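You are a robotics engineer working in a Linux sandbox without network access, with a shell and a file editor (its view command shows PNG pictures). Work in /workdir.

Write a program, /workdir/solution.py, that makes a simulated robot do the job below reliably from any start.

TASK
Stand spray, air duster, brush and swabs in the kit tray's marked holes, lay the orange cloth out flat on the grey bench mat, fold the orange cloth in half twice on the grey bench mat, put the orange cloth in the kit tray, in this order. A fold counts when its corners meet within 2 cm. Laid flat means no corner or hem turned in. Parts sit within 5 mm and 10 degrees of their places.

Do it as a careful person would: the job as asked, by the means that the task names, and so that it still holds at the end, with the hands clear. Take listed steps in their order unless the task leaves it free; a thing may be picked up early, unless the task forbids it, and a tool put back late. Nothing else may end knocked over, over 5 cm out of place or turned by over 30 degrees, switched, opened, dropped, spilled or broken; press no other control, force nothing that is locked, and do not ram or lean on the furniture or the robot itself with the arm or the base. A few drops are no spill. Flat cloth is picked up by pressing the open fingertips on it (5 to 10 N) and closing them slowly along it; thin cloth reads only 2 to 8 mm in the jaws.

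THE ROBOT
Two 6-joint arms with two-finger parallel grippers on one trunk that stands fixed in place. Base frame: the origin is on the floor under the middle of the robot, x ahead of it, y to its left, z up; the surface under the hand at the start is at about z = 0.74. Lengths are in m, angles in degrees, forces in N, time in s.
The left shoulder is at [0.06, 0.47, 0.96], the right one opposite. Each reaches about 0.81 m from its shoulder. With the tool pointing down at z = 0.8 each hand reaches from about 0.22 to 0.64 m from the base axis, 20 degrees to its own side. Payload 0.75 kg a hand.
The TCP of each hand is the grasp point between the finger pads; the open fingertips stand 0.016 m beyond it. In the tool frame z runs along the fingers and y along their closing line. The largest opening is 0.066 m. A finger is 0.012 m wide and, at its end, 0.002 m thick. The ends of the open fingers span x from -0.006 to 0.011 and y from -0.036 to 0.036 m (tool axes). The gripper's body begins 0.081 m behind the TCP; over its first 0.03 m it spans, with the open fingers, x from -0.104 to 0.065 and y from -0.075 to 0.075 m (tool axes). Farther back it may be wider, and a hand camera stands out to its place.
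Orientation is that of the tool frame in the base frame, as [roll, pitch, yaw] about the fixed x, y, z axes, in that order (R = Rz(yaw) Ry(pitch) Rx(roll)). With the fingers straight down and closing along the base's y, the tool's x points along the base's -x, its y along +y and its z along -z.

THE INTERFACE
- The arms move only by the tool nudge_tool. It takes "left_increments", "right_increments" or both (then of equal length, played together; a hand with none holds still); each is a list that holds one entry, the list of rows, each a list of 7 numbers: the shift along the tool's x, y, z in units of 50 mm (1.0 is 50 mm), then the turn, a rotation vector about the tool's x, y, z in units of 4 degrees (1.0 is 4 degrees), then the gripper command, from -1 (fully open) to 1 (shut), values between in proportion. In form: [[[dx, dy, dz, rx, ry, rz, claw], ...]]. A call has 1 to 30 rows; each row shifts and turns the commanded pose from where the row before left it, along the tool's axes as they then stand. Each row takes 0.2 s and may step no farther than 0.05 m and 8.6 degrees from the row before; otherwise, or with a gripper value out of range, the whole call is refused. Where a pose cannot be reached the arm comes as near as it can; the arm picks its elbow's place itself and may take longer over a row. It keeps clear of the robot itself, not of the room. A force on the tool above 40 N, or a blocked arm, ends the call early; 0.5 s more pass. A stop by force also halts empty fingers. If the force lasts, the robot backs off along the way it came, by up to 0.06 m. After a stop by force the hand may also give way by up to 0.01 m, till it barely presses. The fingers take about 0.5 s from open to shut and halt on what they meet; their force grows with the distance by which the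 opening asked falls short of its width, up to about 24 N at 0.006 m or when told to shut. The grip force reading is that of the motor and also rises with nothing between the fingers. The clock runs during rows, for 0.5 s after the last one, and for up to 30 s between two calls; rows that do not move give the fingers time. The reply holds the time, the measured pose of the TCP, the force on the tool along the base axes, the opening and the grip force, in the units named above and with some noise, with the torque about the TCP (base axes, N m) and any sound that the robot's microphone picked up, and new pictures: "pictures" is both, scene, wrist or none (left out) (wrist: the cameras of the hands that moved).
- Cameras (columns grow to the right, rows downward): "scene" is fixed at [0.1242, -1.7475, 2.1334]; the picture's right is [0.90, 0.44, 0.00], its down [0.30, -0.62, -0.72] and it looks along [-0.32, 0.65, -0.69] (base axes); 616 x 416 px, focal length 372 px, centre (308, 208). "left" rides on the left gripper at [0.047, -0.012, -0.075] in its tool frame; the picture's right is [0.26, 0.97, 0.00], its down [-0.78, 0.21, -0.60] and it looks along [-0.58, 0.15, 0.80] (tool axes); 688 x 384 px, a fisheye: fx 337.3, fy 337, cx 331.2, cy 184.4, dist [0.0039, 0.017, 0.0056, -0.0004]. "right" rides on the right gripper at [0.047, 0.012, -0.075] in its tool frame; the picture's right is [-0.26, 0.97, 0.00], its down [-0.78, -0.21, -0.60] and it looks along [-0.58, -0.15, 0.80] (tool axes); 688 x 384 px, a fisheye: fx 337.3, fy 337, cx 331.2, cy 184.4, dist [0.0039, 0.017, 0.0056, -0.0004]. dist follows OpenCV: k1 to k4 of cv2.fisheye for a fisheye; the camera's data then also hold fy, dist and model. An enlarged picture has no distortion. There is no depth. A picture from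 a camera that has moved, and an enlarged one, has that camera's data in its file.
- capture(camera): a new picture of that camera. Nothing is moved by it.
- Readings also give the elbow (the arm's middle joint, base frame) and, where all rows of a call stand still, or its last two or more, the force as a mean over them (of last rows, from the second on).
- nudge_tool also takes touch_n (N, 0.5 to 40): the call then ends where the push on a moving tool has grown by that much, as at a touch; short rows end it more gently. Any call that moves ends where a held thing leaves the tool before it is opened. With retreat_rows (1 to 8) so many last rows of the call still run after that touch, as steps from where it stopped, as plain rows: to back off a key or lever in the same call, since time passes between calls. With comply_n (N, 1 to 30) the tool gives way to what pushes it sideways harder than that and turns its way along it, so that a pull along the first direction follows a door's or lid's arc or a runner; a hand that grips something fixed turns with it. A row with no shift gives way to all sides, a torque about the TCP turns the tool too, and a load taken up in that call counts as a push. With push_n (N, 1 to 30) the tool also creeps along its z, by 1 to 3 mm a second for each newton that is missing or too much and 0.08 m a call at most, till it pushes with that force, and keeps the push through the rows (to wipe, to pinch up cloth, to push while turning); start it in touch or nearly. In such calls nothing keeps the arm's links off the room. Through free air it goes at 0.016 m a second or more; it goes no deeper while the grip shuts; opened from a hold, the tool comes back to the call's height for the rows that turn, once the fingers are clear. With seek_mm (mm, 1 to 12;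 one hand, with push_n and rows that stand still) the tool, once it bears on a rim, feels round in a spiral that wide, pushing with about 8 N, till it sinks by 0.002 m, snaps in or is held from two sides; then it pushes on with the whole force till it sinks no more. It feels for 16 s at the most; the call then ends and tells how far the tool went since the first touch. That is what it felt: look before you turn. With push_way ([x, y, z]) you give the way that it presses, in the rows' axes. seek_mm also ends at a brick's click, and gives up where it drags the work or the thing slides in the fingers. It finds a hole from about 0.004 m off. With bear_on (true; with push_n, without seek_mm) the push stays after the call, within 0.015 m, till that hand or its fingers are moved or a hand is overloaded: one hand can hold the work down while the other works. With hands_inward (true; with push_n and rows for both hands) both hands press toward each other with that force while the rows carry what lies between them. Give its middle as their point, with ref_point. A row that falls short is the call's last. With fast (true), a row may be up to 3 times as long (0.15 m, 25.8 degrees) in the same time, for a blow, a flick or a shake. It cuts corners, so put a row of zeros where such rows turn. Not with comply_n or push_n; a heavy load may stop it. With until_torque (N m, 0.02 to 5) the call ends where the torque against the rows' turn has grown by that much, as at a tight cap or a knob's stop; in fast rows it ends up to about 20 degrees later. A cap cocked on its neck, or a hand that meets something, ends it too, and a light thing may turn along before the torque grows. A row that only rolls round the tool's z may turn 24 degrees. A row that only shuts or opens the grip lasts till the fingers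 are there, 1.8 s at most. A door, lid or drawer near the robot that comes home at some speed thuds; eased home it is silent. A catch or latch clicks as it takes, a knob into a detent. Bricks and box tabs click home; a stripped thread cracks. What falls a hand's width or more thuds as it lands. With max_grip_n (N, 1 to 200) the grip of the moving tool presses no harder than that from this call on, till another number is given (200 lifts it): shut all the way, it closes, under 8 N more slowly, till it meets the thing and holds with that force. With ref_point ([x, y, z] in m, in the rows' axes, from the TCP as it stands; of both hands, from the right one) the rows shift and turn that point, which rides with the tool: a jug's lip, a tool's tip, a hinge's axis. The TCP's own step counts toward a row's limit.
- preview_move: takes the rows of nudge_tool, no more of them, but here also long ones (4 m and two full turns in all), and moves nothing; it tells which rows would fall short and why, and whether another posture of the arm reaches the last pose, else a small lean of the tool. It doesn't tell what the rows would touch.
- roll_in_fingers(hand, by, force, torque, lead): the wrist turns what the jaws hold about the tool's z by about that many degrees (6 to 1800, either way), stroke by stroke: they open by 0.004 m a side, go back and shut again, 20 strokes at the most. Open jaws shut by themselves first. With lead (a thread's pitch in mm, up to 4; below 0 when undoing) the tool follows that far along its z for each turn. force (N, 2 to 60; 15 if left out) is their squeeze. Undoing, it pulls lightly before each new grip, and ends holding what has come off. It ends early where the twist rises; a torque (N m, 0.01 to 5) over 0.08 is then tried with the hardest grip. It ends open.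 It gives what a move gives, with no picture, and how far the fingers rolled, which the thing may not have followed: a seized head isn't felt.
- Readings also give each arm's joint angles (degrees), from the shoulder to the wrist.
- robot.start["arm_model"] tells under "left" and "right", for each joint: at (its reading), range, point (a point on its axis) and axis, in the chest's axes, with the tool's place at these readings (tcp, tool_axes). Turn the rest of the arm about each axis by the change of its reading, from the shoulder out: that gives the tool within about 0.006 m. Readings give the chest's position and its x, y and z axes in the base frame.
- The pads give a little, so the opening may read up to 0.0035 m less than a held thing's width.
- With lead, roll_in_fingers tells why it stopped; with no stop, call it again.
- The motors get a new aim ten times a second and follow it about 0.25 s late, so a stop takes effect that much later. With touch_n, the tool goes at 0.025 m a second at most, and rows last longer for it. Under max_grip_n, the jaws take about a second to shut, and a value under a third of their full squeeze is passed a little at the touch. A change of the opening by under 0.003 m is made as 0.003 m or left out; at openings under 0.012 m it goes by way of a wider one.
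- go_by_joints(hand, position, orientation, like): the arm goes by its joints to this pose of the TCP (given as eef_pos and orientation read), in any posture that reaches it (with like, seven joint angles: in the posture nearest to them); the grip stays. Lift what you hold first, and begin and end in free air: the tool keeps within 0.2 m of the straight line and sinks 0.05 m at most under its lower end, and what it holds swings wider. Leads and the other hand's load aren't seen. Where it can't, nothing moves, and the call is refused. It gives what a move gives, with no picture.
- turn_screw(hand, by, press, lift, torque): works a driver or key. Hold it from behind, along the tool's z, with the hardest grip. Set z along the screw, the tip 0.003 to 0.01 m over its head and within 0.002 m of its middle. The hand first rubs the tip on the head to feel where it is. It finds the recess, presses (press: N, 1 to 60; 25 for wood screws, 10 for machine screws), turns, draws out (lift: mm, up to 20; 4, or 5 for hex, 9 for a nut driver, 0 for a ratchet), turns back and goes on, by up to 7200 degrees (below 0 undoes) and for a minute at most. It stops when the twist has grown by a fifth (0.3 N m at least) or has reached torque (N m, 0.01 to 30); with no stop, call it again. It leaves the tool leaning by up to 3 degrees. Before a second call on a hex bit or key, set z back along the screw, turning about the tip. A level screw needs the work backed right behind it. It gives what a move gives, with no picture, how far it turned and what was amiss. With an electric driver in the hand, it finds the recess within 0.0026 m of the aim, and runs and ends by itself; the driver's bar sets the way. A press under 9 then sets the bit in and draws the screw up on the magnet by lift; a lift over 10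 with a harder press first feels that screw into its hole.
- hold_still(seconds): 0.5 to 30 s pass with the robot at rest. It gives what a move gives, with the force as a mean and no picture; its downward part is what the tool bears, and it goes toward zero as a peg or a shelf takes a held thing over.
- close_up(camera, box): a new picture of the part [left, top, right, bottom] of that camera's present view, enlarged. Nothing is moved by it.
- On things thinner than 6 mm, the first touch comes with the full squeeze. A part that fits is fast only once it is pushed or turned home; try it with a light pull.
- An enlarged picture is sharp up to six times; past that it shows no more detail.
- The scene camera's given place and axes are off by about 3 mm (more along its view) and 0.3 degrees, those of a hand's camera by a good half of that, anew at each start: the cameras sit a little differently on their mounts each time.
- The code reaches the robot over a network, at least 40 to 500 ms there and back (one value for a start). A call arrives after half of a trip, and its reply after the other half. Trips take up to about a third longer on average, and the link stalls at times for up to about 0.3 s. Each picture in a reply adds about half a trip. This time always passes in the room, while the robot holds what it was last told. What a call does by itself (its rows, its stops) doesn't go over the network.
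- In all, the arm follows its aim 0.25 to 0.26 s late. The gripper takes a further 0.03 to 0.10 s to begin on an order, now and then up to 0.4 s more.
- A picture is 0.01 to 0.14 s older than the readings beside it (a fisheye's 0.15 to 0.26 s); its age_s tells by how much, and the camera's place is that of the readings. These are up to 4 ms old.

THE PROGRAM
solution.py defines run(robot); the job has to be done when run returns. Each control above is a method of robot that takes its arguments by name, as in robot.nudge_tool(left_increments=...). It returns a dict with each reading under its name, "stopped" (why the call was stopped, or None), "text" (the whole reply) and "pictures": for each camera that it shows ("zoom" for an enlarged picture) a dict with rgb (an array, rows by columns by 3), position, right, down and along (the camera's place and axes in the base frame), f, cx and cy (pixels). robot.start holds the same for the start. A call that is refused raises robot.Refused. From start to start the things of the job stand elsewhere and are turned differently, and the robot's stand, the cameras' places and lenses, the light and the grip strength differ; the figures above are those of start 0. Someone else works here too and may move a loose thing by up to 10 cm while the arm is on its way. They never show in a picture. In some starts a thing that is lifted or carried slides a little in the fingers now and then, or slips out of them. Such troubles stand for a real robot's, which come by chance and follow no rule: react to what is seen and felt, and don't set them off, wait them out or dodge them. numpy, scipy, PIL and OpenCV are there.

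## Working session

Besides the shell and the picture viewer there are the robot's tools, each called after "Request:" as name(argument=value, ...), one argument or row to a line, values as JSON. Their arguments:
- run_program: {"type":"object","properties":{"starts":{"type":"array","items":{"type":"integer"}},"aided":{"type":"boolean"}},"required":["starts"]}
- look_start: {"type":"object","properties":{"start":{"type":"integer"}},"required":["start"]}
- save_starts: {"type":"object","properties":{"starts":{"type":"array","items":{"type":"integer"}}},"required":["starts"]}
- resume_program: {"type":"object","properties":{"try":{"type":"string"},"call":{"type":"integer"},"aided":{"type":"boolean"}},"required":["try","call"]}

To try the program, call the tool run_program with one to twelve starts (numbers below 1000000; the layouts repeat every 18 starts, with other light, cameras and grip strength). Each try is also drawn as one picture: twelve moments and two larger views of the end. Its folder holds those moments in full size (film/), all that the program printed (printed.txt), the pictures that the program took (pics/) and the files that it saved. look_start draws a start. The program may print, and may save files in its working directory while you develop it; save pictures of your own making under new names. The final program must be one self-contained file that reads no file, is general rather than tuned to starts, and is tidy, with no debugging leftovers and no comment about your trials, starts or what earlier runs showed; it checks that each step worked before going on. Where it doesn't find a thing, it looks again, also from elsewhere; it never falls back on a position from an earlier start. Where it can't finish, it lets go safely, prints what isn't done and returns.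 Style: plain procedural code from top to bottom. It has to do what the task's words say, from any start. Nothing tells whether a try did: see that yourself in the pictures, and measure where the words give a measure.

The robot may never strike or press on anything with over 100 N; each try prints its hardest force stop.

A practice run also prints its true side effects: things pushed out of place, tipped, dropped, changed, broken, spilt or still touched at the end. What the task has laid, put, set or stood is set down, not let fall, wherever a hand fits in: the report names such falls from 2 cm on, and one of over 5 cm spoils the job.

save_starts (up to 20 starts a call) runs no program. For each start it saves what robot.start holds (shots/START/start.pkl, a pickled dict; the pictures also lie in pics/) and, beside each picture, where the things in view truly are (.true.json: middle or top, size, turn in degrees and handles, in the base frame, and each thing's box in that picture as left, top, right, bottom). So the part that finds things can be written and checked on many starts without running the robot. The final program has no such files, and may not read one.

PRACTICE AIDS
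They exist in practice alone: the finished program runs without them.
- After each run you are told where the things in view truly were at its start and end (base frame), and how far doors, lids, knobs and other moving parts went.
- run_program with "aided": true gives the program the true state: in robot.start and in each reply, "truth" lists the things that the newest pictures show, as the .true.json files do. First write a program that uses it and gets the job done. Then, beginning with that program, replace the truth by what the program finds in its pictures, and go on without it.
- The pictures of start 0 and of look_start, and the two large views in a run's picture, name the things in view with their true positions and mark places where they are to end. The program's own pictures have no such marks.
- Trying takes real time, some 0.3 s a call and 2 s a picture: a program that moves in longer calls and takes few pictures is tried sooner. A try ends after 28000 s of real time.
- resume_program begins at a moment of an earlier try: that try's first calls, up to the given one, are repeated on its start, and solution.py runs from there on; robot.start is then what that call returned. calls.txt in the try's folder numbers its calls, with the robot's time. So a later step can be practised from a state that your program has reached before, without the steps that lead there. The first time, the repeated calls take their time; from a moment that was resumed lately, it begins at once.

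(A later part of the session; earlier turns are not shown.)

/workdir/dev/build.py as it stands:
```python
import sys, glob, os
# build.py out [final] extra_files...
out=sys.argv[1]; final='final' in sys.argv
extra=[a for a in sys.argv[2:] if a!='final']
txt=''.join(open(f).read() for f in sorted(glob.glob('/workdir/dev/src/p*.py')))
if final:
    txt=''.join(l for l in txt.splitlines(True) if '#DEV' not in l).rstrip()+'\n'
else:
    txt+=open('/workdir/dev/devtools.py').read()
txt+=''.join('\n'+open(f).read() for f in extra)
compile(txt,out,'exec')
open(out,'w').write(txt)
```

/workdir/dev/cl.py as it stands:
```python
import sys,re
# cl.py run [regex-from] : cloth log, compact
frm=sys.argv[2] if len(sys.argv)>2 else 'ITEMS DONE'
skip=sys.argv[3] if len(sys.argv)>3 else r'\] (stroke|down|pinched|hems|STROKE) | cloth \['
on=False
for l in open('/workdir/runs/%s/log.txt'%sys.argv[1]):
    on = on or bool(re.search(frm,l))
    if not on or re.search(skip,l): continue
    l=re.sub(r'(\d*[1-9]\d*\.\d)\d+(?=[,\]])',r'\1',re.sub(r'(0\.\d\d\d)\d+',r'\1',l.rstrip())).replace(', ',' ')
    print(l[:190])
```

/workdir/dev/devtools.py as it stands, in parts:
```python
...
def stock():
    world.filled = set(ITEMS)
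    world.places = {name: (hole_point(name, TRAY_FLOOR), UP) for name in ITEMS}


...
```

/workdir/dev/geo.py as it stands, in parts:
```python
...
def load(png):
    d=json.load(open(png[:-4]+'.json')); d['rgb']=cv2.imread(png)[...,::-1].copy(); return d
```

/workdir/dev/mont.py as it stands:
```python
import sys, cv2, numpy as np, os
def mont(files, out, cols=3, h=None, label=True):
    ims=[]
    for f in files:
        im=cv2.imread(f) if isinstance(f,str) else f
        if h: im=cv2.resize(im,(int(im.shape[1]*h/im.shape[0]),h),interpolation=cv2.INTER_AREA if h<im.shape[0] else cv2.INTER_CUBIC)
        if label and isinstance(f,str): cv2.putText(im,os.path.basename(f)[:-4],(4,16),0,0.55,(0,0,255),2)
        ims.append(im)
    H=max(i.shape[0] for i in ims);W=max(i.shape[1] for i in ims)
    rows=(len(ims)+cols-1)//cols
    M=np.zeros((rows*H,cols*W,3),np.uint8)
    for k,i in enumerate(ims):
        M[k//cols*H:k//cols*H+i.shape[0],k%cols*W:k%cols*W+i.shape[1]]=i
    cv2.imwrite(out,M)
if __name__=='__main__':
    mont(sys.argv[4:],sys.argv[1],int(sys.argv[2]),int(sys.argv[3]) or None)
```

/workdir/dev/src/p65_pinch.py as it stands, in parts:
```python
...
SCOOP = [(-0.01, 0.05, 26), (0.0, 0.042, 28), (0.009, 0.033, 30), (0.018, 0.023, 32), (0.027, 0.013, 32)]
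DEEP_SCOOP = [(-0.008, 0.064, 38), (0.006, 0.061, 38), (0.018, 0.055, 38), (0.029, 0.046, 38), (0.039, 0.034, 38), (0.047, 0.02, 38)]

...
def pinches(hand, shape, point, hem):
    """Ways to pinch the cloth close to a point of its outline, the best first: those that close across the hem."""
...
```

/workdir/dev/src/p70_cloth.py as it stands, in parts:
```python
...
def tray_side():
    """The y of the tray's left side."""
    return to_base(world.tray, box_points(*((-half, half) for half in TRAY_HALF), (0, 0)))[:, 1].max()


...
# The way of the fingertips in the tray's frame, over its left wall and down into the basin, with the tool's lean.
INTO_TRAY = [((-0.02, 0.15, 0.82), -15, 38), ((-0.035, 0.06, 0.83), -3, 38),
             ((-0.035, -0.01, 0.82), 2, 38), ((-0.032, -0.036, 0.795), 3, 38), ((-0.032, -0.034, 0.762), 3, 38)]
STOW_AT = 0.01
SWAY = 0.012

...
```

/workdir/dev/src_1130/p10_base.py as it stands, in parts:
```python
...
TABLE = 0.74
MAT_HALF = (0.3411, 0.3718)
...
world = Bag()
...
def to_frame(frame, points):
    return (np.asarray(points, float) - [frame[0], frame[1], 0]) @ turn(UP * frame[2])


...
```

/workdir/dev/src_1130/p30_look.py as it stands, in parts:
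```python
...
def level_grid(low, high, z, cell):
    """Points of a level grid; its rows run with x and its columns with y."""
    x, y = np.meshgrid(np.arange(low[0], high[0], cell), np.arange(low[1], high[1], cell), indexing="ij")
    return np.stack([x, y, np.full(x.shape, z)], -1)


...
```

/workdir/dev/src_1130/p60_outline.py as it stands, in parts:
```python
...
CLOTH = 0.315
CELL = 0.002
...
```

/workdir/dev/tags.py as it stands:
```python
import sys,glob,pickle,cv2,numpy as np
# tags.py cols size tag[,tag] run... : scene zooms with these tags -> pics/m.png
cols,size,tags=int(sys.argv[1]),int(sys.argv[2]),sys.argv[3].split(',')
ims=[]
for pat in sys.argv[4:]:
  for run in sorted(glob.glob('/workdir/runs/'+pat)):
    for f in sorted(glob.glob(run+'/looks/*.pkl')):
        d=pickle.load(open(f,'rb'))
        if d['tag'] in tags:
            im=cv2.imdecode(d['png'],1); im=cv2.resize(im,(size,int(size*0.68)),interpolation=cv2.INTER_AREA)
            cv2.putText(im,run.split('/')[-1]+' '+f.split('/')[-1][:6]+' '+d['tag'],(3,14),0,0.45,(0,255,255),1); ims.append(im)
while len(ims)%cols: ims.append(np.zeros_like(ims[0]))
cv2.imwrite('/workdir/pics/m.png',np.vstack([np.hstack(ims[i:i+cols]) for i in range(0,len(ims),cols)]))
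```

View /workdir/pics/m.png

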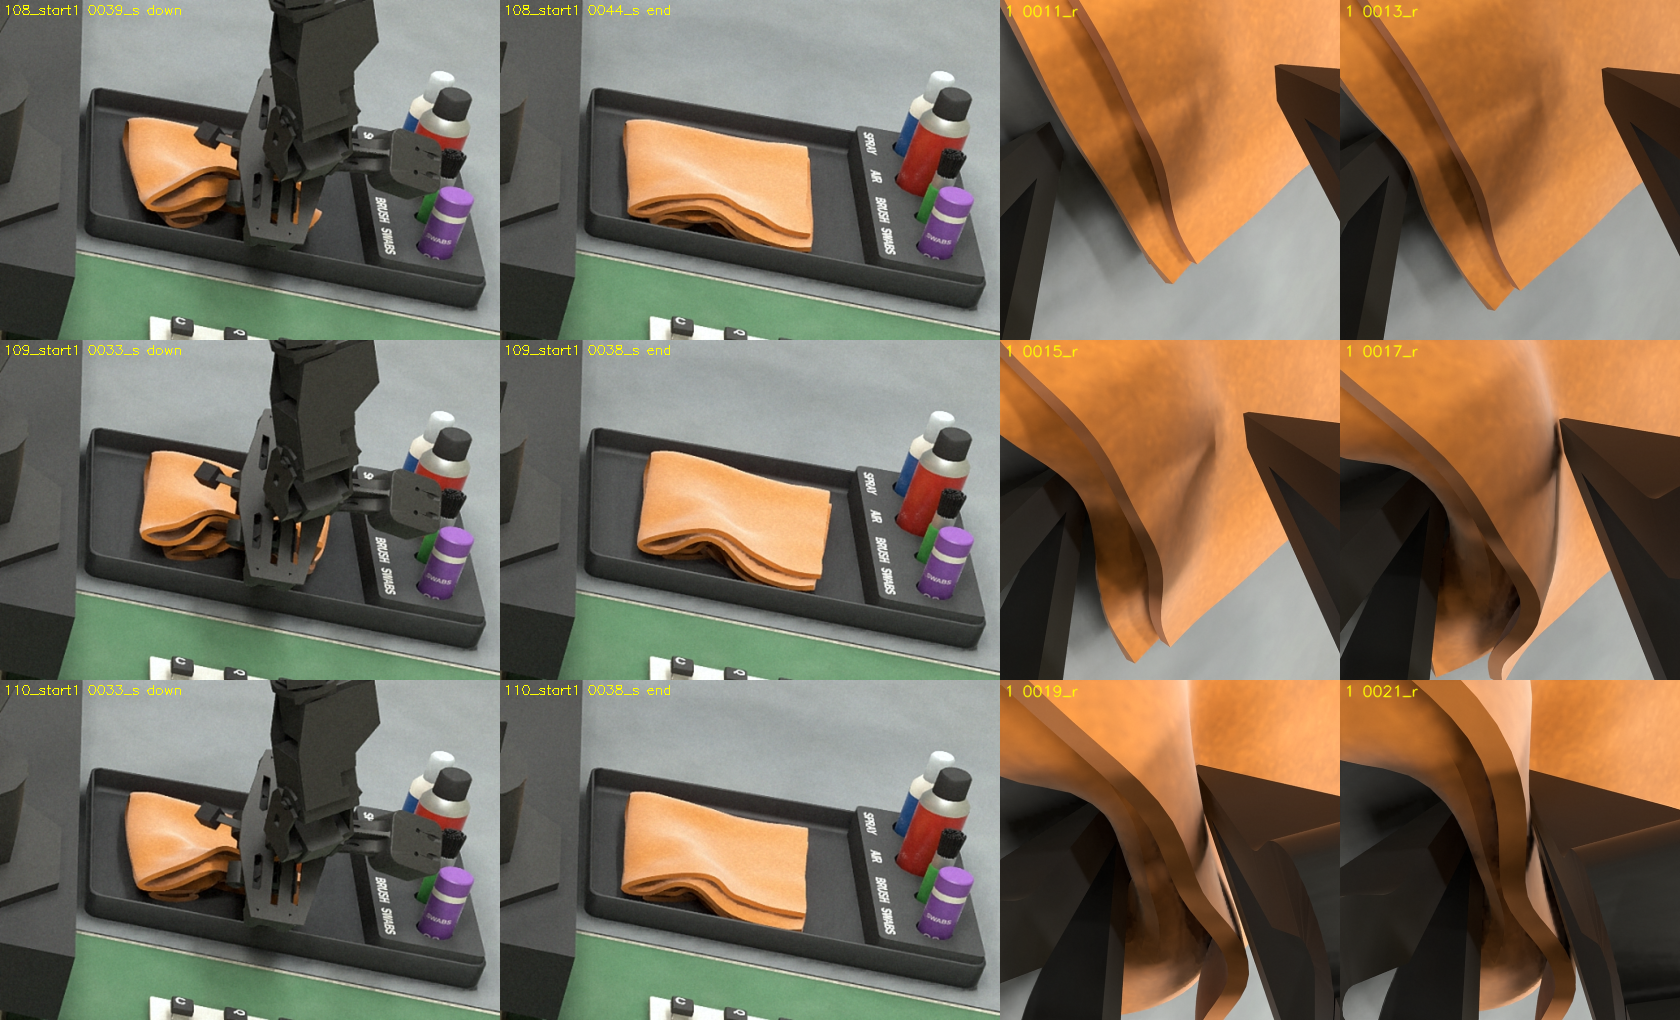

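```bash
cd /workdir
python3 - <<'E'
p='dev/src/p65_pinch.py'; s=open(p).read()
s=s.replace('[(-0.008, 0.064, 38), (0.006, 0.061, 38), (0.018, 0.055, 38), (0.029, 0.046, 38), (0.039, 0.034, 38), (0.047, 0.02, 38)]','[(-0.008, 0.064, 38), (0.006, 0.06, 38), (0.019, 0.05, 38), (0.031, 0.037, 38), (0.042, 0.02, 38)]')
open(p,'w').write(s)
p='dev/src/p70_cloth.py'; s=open(p).read()
a=s.index('INTO_TRAY = ['); b=s.index('STOW_AT =')
s=s[:a]+'''INTO_TRAY = [((-0.015, 0.15, 0.82), -15, 38), ((-0.03, 0.06, 0.83), -3, 38),
             ((-0.028, -0.01, 0.82), 3, 38), ((-0.024, -0.037, 0.795), 4, 36), ((-0.024, -0.034, 0.762), 4, 34)]
'''+s[b:]
s=s.replace('STOW_AT = 0.01\n','STOW_AT = 0.017\n')
open(p,'w').write(s)
E
python3 dev/cl.py 079_start11 "ITEMS DONE" '\] (stroke|down|pinched|carried) | cloth \[' | cut -c1-250; python3 dev/tags.py 4 420 layers1 079_start11
```

```text
[271 336] ITEMS DONE
[275 342] SEEN cover 0.29 mid [390 117] sides [173 112 198 187] diag [250 217] bends [74 24 29 127] dent 33 bulge 21 turn 25
[275 342]   TRUE 0.3 top 0.809 sides [113 59 224 186] diag [147 166] [[267 151 750] [357 84 743] [344 26 777] [435 230 742]] SPREAD 224
[275 342] hems [(0.241 [[0.367 0.001] [0.473 0.215]]) (0.234 [[0.367 0.001] [0.425 0.238]]) (0.197 [[0.268 0.159] [0.367 0.001]])] 0.199 (23 True 0.129 [([0.449 0.215] 45) ([0.369 0.025] 60)
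[294 387] SEEN cover 0.63 mid [461 113] sides [237 283 255 210] diag [321 369] bends [48 70 35 81] dent 30 bulge 20 turn 3
[294 387]   TRUE 0.63 top 0.778 sides [262 153 297 229] diag [369 295] [[311 219 748] [427 -16 756] [579 -35 743] [536 259 743]]
[294 387] hems [(0.271 [[0.314 0.219] [0.431 -0.011]]) (0.26 [[0.538 0.259] [0.314 0.219]]) (0.246 [[0.581 -0.033] [0.538 0.259]])] 0.238 (-24 False 0.136 [([0.34 0.201] -60) ([0.425 0.013] 
[312 426] SEEN cover 0.76 mid [379 89] sides [175 279 294 349] diag [337 432] bends [48 88 71 93] dent 24 bulge 42 turn -7
[312 426]   TRUE 0.75 top 0.764 sides [276 170 280 293] diag [430 251] [[242 270 750] [354 18 743] [495 -78 752] [527 200 743]]
[312 426] hems [(0.33 [[0.528 0.2] [0.243 0.271]]) (0.321 [[0.498 -0.077] [0.528 0.2]]) (0.196 [[0.326 -0.071] [0.498 -0.077]])] 0.144 (11 True 0.102 [([0.498 0.194] 75) ([0.464 0.015] 90)])
[312 426] fetch left [0.498 0.194 0.74] [0.567 0.244 0.74]
[320 439] STOP stopped in row 6 (left hand): the held thing left the tool; the commanded pose is now the measured one
[328 455] SEEN cover 0.83 mid [421 121] sides [206 311 284 305] diag [371 410] bends [36 76 92 73] dent 8 bulge 38 turn -8
[328 455]   TRUE 0.83 top 0.774 sides [275 188 310 287] diag [413 324] [[299 287 745] [355 18 743] [528 -57 743] [583 248 746]]
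[328 455] hems [(0.355 [[0.527 -0.056] [0.583 0.25]]) (0.328 [[0.583 0.25] [0.302 0.288]]) (0.192 [[0.334 -0.021] [0.527 -0.056]])] -1 None
[328 455] fetch left [0.551 0.243 0.74] [0.58 0.259 0.74]
[345 491] SEEN cover 0.83 mid [447 137] sides [222 311 275 305] diag [389 400] bends [71 57 84 78] dent 12 bulge 32 turn -13
[345 491]   TRUE 0.82 top 0.777 sides [288 202 310 272] diag [404 353] [[341 306 745] [353 18 743] [546 -43 743] [609 261 749]]
[345 491] hems [(0.344 [[0.344 0.308] [0.329 0.001]]) (0.333 [[0.545 -0.038] [0.616 0.264]]) (0.319 [[0.616 0.264] [0.344 0.308]])] 0.314 (4 False 0.143 [([0.368 0.288] -90) ([0.351 0.013] 7
[353 501] STOP stopped in row 5 (left hand): the held thing left the tool; the commanded pose is now the measured one
[354 504] STOP stopped in row 1 (left hand): the held thing left the tool; the commanded pose is now the measured one
[369 535] SEEN cover 0.85 mid [401 112] sides [236 315 291 312] diag [390 425] bends [72 73 67 96] dent 10 bulge 10 turn -9
[369 535]   TRUE 0.84 top 0.766 sides [315 187 317 291] diag [426 355] [[264 287 743] [315 -24 743] [496 -71 743] [551 241 743]]
[369 535] hems [(0.361 [[0.496 -0.069] [0.55 0.242]]) (0.323 [[0.55 0.242] [0.265 0.288]]) (0.285 [[0.265 -0.026] [0.496 -0.069]])] 0.236 (0 False 0.148 [([0.295 0.272] -105) ([0.293 -0.022]
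[377 546] STOP stopped in row 2 (right hand): the held thing left the tool; the commanded pose is now the measured one
[378 547] STOP stopped in row 1 (right hand): the held thing left the tool; the commanded pose is now the measured one
[401 585] SEEN cover 0.79 mid [385 113] sides [213 318 278 311] diag [379 415] bends [76 78 73 89] dent 10 bulge 11 turn -12
[401 585]   TRUE 0.78 top 0.77 sides [316 143 317 253] diag [408 325] [[286 293 743] [331 -20 743] [463 -75 743] [532 235 743]]
[401 585] hems [(0.369 [[0.464 -0.073] [0.532 0.237]]) (0.321 [[0.532 0.237] [0.259 0.287]]) (0.276 [[0.259 0.287] [0.257 -0.024]])] 0.242 (1 False 0.150 [([0.291 0.275] -105) ([0.287 -0.018
[408 595] STOP stopped in row 5 (left hand): the held thing left the tool; the commanded pose is now the measured one
[412 601] STOP stopped in row 1 (left hand): the held thing left the tool; the commanded pose is now the measured one
[414 608] STOP stopped in row 4 (left hand): the held thing left the tool; the commanded pose is now the measured one
[431 643] SEEN cover 0.72 mid [370 118] sides [177 317 245 323] diag [357 405] bends [79 84 70 65] dent 6 bulge 11 turn -12
[431 643]   TRUE 0.71 top 0.773 sides [301 107 317 221] diag [398 270] [[286 297 759] [370 8 743] [446 -68 743] [501 244 743]]
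[431 643] hems [(0.369 [[0.446 -0.067] [0.501 0.246]]) (0.259 [[0.501 0.246] [0.285 0.3]]) (0.256 [[0.285 0.3] [0.273 -0.029]])] 0.324 (10 True 0.146 [([0.473 0.24] -105) ([0.42 -0.047] 90)]
[448 677] SEEN cover 0.86 mid [446 128] sides [277 306 269 310] diag [403 420] bends [70 70 81 85] dent 20 bulge 12 turn 0
[448 677]   TRUE 0.85 top 0.768 sides [306 269 301 271] diag [415 397] [[315 282 743] [329 -24 743] [598 -22 743] [586 279 743]]
[448 677] FAILED the orange cloth could not be laid out flat
```

View /workdir/pics/m.png

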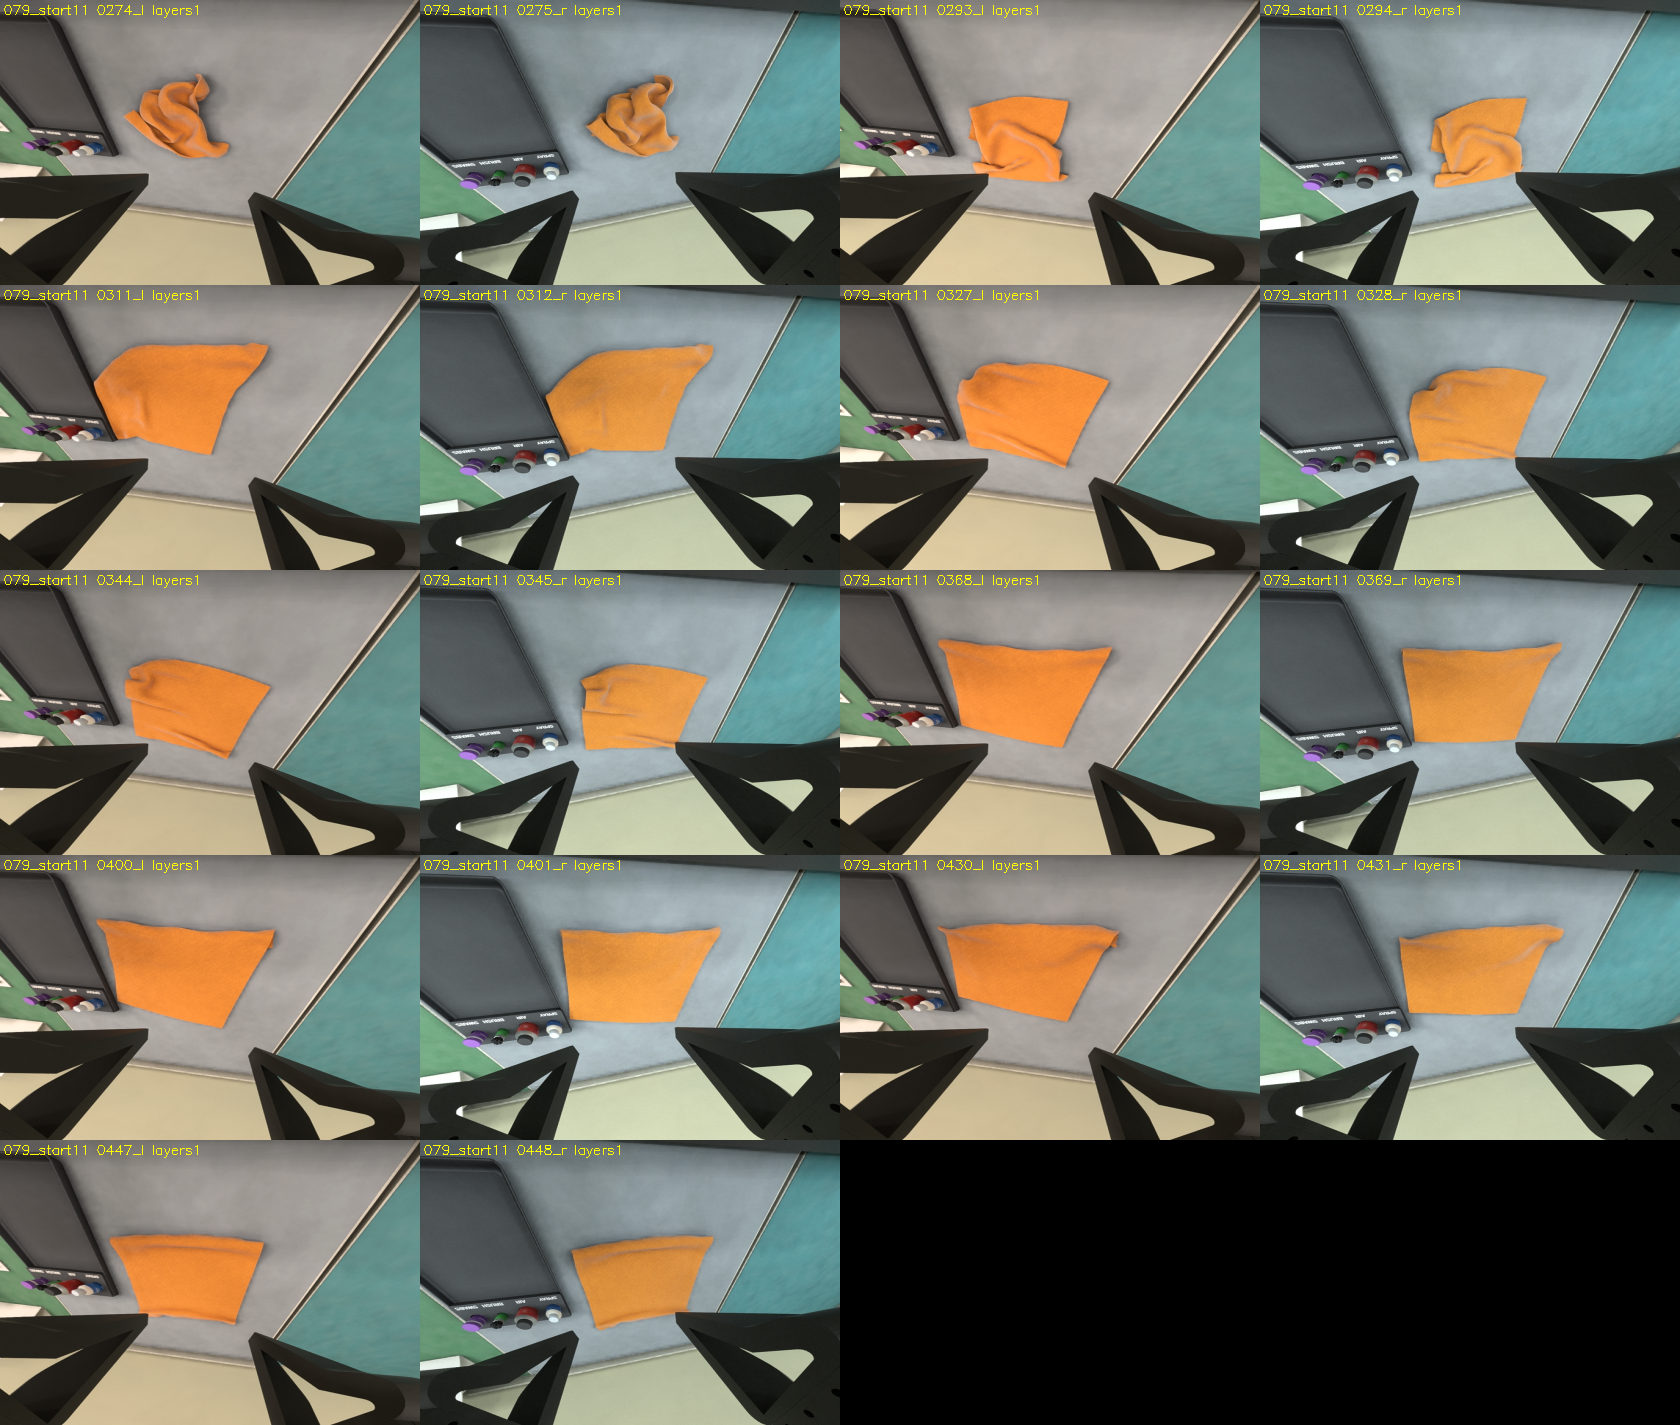

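```bash
cd /workdir; python3 dev/build.py /tmp/s.py; cat dev/off.py | head -n 40; cat dev/src/p45_room.py | head -n 90
```

```text
import os, sys, glob, pickle
os.system('cd /workdir && python3 dev/build.py dev/lib.py')
sys.path.insert(0, '/workdir/dev')
from lib import *
import lib
from mont import mont
DEV.offline = True
def raw(f):
    d = pickle.load(open(f, 'rb')); d['picture']['rgb'] = cv2.imdecode(d['png'], 1)[..., ::-1].copy(); return d
def load_view(f, state=None):
    d = raw(f)
    st = d['state']
    if state is not None: st = dict(st, error=state[0], mat=state[1], tray=state[2])
    if st.get('cast') is None: st.pop('cast', 0)
    for k, v in st.items(): setattr(world, k, v)
    world.reply = d['reply']; DEV.truth = d['truth']
    v = make_view(d['camera'], d['picture']); v.name = os.path.basename(f)[:-4]; v.raw = d['picture']['rgb']; v.tag = d['tag']
    return v
def hand_looks(run):
    return [f for f in sorted(glob.glob('/workdir/runs/%s/looks/*.pkl' % run)) if 'scene' not in f]
def survey_views(run):
    st = pickle.load(open('/workdir/runs/%s/cal.pkl' % run, 'rb'))
    V = [load_view(f, st) for f in hand_looks(run)[:14]]
    world.cast = {hand: np.median([mat_colour(view) for view in V if view.hand == hand], 0) for hand in HANDS}
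    return V
def bgr(v): return np.ascontiguousarray(v.raw[..., ::-1])
def dots(im, v, P, col=(0, 0, 255), r=1):
    for u in project(v, np.asarray(P).reshape(-1, 3)):
        if abs(u).max() < 5000: cv2.circle(im, (int(round(u[0] * 16)), int(round(u[1] * 16))), int(r * 16), col, -1, cv2.LINE_AA, 4)
TRUE = {'spray': 'screen spray bottle', 'air duster': 'air duster can', 'brush': 'keyboard brush', 'swabs': 'swab tube'}
# ---------------------------------------------------------------- what is in the way

HEAP_CELL = 0.005


def box_points(xs, ys, zs):
    return np.array(list(product(*(np.linspace(low, high, int((high - low) / 0.016) + 2) for low, high in (xs, ys, zs)))))


HAND_POINTS = np.vstack([box_points((-0.03, 0.03), (-0.075, 0.075), (-0.09, -0.076)),
                         box_points((0.043, 0.068), (-0.025, 0.025), (-0.085, -0.072)),
                         box_points((-0.117, -0.06), (-0.025, 0.025), (-0.11, -0.097))])
FINGER_POINTS = np.array([FINGER[corner] + share * (FINGER[corner + 4] - FINGER[corner])
                          for corner in range(4) for share in np.linspace(0, 1, 7)])


def hand_points(width):
    fingers = FINGER_POINTS + [0, width / 2, 0]
    return np.vstack([fingers, fingers * [1, -1, 1], HAND_POINTS])


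def item_points(name, place):
    """Points round an item's foot and its middle."""
    foot, axis = place
    first = unit(np.cross(axis, (0.6, 0.8, 0.01)))
    ring = np.array([turn(axis * angle) @ first for angle in np.arange(8) * np.pi / 4]) * ITEMS[name].radius
    return np.vstack([foot + ring + height * axis for height in (0, 0.025, 0.05)])


def cloth_votes(views, points):
    """The share of the views that show the cloth's colour at each point, of those that see it, and how many do."""
    seen = orange = 0.0
    for view in views:
        pixels = project(view, points)
        clear = sample(view.clear, pixels) > 0.99
        seen, orange = seen + clear, orange + (clear & (sample(tint(view, "cloth"), pixels) > 1))
    return orange / np.maximum(seen, 1), seen


def map_heap(views):
    """Notes, level by level, how far each place on the mat is from the cloth."""
    reach = np.add(MAT_HALF, 0.1)
    world.heap, filled = [], True
    for height in (0.004, 0.018, 0.032, 0.046):
        grid = to_base(world.mat, level_grid(-reach, reach, TABLE + height, HEAP_CELL))
        filled = cv2.morphologyEx((filled & (cloth_votes(views, grid)[0] > 0.55)).astype(np.uint8),
                                  cv2.MORPH_OPEN, np.ones((2, 2))) > 0
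        distances = cv2.distanceTransform((~filled).astype(np.uint8), cv2.DIST_L2, 3) * HEAP_CELL
        world.heap.append((TABLE + height + 0.016, np.minimum(distances, 1)))


def box_distance(points, low, high):
    return norm(np.maximum(np.maximum(np.subtract(low, points), points - high), 0))


def cloth_distance(points):
    cells = (to_frame(world.mat, points)[..., :2] + np.add(MAT_HALF, 0.1)) / HEAP_CELL
    distance = np.ones(points.shape[:-1])
    for top, distances in world.heap:
        rows, columns = (np.clip(np.round(cells[..., k]).astype(int), 0, distances.shape[k] - 1) for k in (0, 1))
        distance = np.minimum(distance, np.hypot(distances[rows, columns], np.maximum(points[..., 2] - top, 0)))
    return distance


def basin_depth(points):
    """How far inside the walls of the tray's basin each point is, seen from above; below 0 it is outside."""
    return (BASIN_HALF - abs(to_frame(world.tray, points)[..., :2] - (BASIN_X, 0))).min(-1)


def room(points, skip=None, cloth=True):
    """How far each point is from the robot's platform, the wall, the tray, the cloth and the items."""
    points = np.asarray(points, float)
    tray = box_distance(to_frame(world.tray, points), (*np.negative(TRAY_HALF), 0), (*TRAY_HALF, RACK_TOP))
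    distances = [box_distance(points, (-1, -1, PLATFORM_Z[0]), (PLATFORM_FRONT, 1, PLATFORM_Z[1])),
                 MAT_HALF[0] - to_frame(world.mat, points)[..., 0], np.hypot(tray, np.maximum(basin_depth(points), 0))]
    if cloth:
        distances.append(cloth_distance(points))
    for name, (foot, axis) in world.places.items():
        if name != skip:
            item = ITEMS[name]
            along = (points - foot) @ axis
            sideways = norm(points - foot - along[..., None] * axis)
            distances += [np.hypot(np.maximum(sideways - radius, 0), np.maximum(np.maximum(along - top, -along), 0))
                          for radius, top in ((max(item.radius, item.cap), item.height - 0.018), (item.cap, item.height))]
    return np.min(distances, 0)


def swept(points, poses):
    """Points given in the tool's axes, at each of the poses."""
    return np.array([position + points @ axes.T for position, axes in poses])
```

```bash
cd /workdir; cat > dev/t_map.py <<'E'
from off import *
import time
def square(centre, ang=0):
    reach=np.add(MAT_HALF,0.1); grid=level_grid(world.mat[:2]-reach, world.mat[:2]+reach, TABLE, CELL)
    loc=to_frame((centre[0],centre[1],np.radians(ang)),grid)
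    mask=(abs(loc[...,:2])<CLOTH/2).all(-1).astype(np.uint8)
    return Bag(origin=grid[0,0],depth=cv2.distanceTransform(mask,cv2.DIST_L2,5)*CELL)
if __name__=='__main__':
  for st in (11,15,1):
    world.error, world.mat, world.tray, world.cast = pickle.load(open('/workdir/dev/cache/%d.pkl'%st,'rb')); world.heap=[]; stock()
    ts=tray_side(); print('start',st,'tray side',round(ts,3),'tray x',round(world.tray[0],3))
    xs=np.arange(.40,.66,.03); print('      ',' '.join('%5.2f'%x for x in xs))
    t=time.time()
    for dy in (.01,.03,.05,.07,.09,.11,.13):
        row=[]
        for x in xs:
            c=np.array([x,ts+dy,TABLE]); sh=square(c+[-CLOTH/2,CLOTH/2,0])
            f=pinches('right',sh,c,np.array([0,1.,0]))
            row.append('%5.0f'%(f[0].cost*1000) if f else '    -')
        print('%5.2f '%dy,' '.join(row))
    print('t',(time.time()-t)/63)
E
cd dev; python3 t_map.py
```

```text
start 11 tray side -0.079 tray x 0.349
        0.40  0.43  0.46  0.49  0.52  0.55  0.58  0.61  0.64
 0.01     36    41     -     -     -     -     -     -    45
 0.03     34    34    36    61     -     -     -     -     -
 0.05     34    34    34    42    62    61    62     -     -
 0.07     34    34    34    43    43    50    58     -     -
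 0.09     34    34    34    35    44    44    51     -     -
 0.11     34    34    35    36    38    39     -     -     -
 0.13     34    35    36    36    39     -     -     -     -
t 0.04749267820328001
start 15 tray side -0.073 tray x 0.404
        0.40  0.43  0.46  0.49  0.52  0.55  0.58  0.61  0.64
 0.01     35     -     -     -     -     -     -     -     -
 0.03     33    33    33    39     -     -     -     -     -
 0.05     33    33    33    33    55     -     -     -     -
 0.07     33    33    33    34    38    56     -     -     -
 0.09     33    33    33    34    45    45    51     -     -
 0.11     33    33    34    35    39    46     -     -     -
 0.13     33    34    35    36    40     -     -     -     -
t 0.047476091082133944
start 1 tray side -0.176 tray x 0.357
        0.40  0.43  0.46  0.49  0.52  0.55  0.58  0.61  0.64
 0.01     34    34    34    39    39    57    35    33    36
 0.03     32    32    33    34    36    35    35    33    37
 0.05     32    32    32    32    32    32    32    34    37
 0.07     32    32    32    32    32    32    33    35    38
 0.09     32    32    32    32    32    32    33    37    44
 0.11     32    32    32    32    32    33    34    38    44
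 0.13     32    32    32    32    32    33    35    38     -
t 0.043469508488972984
```

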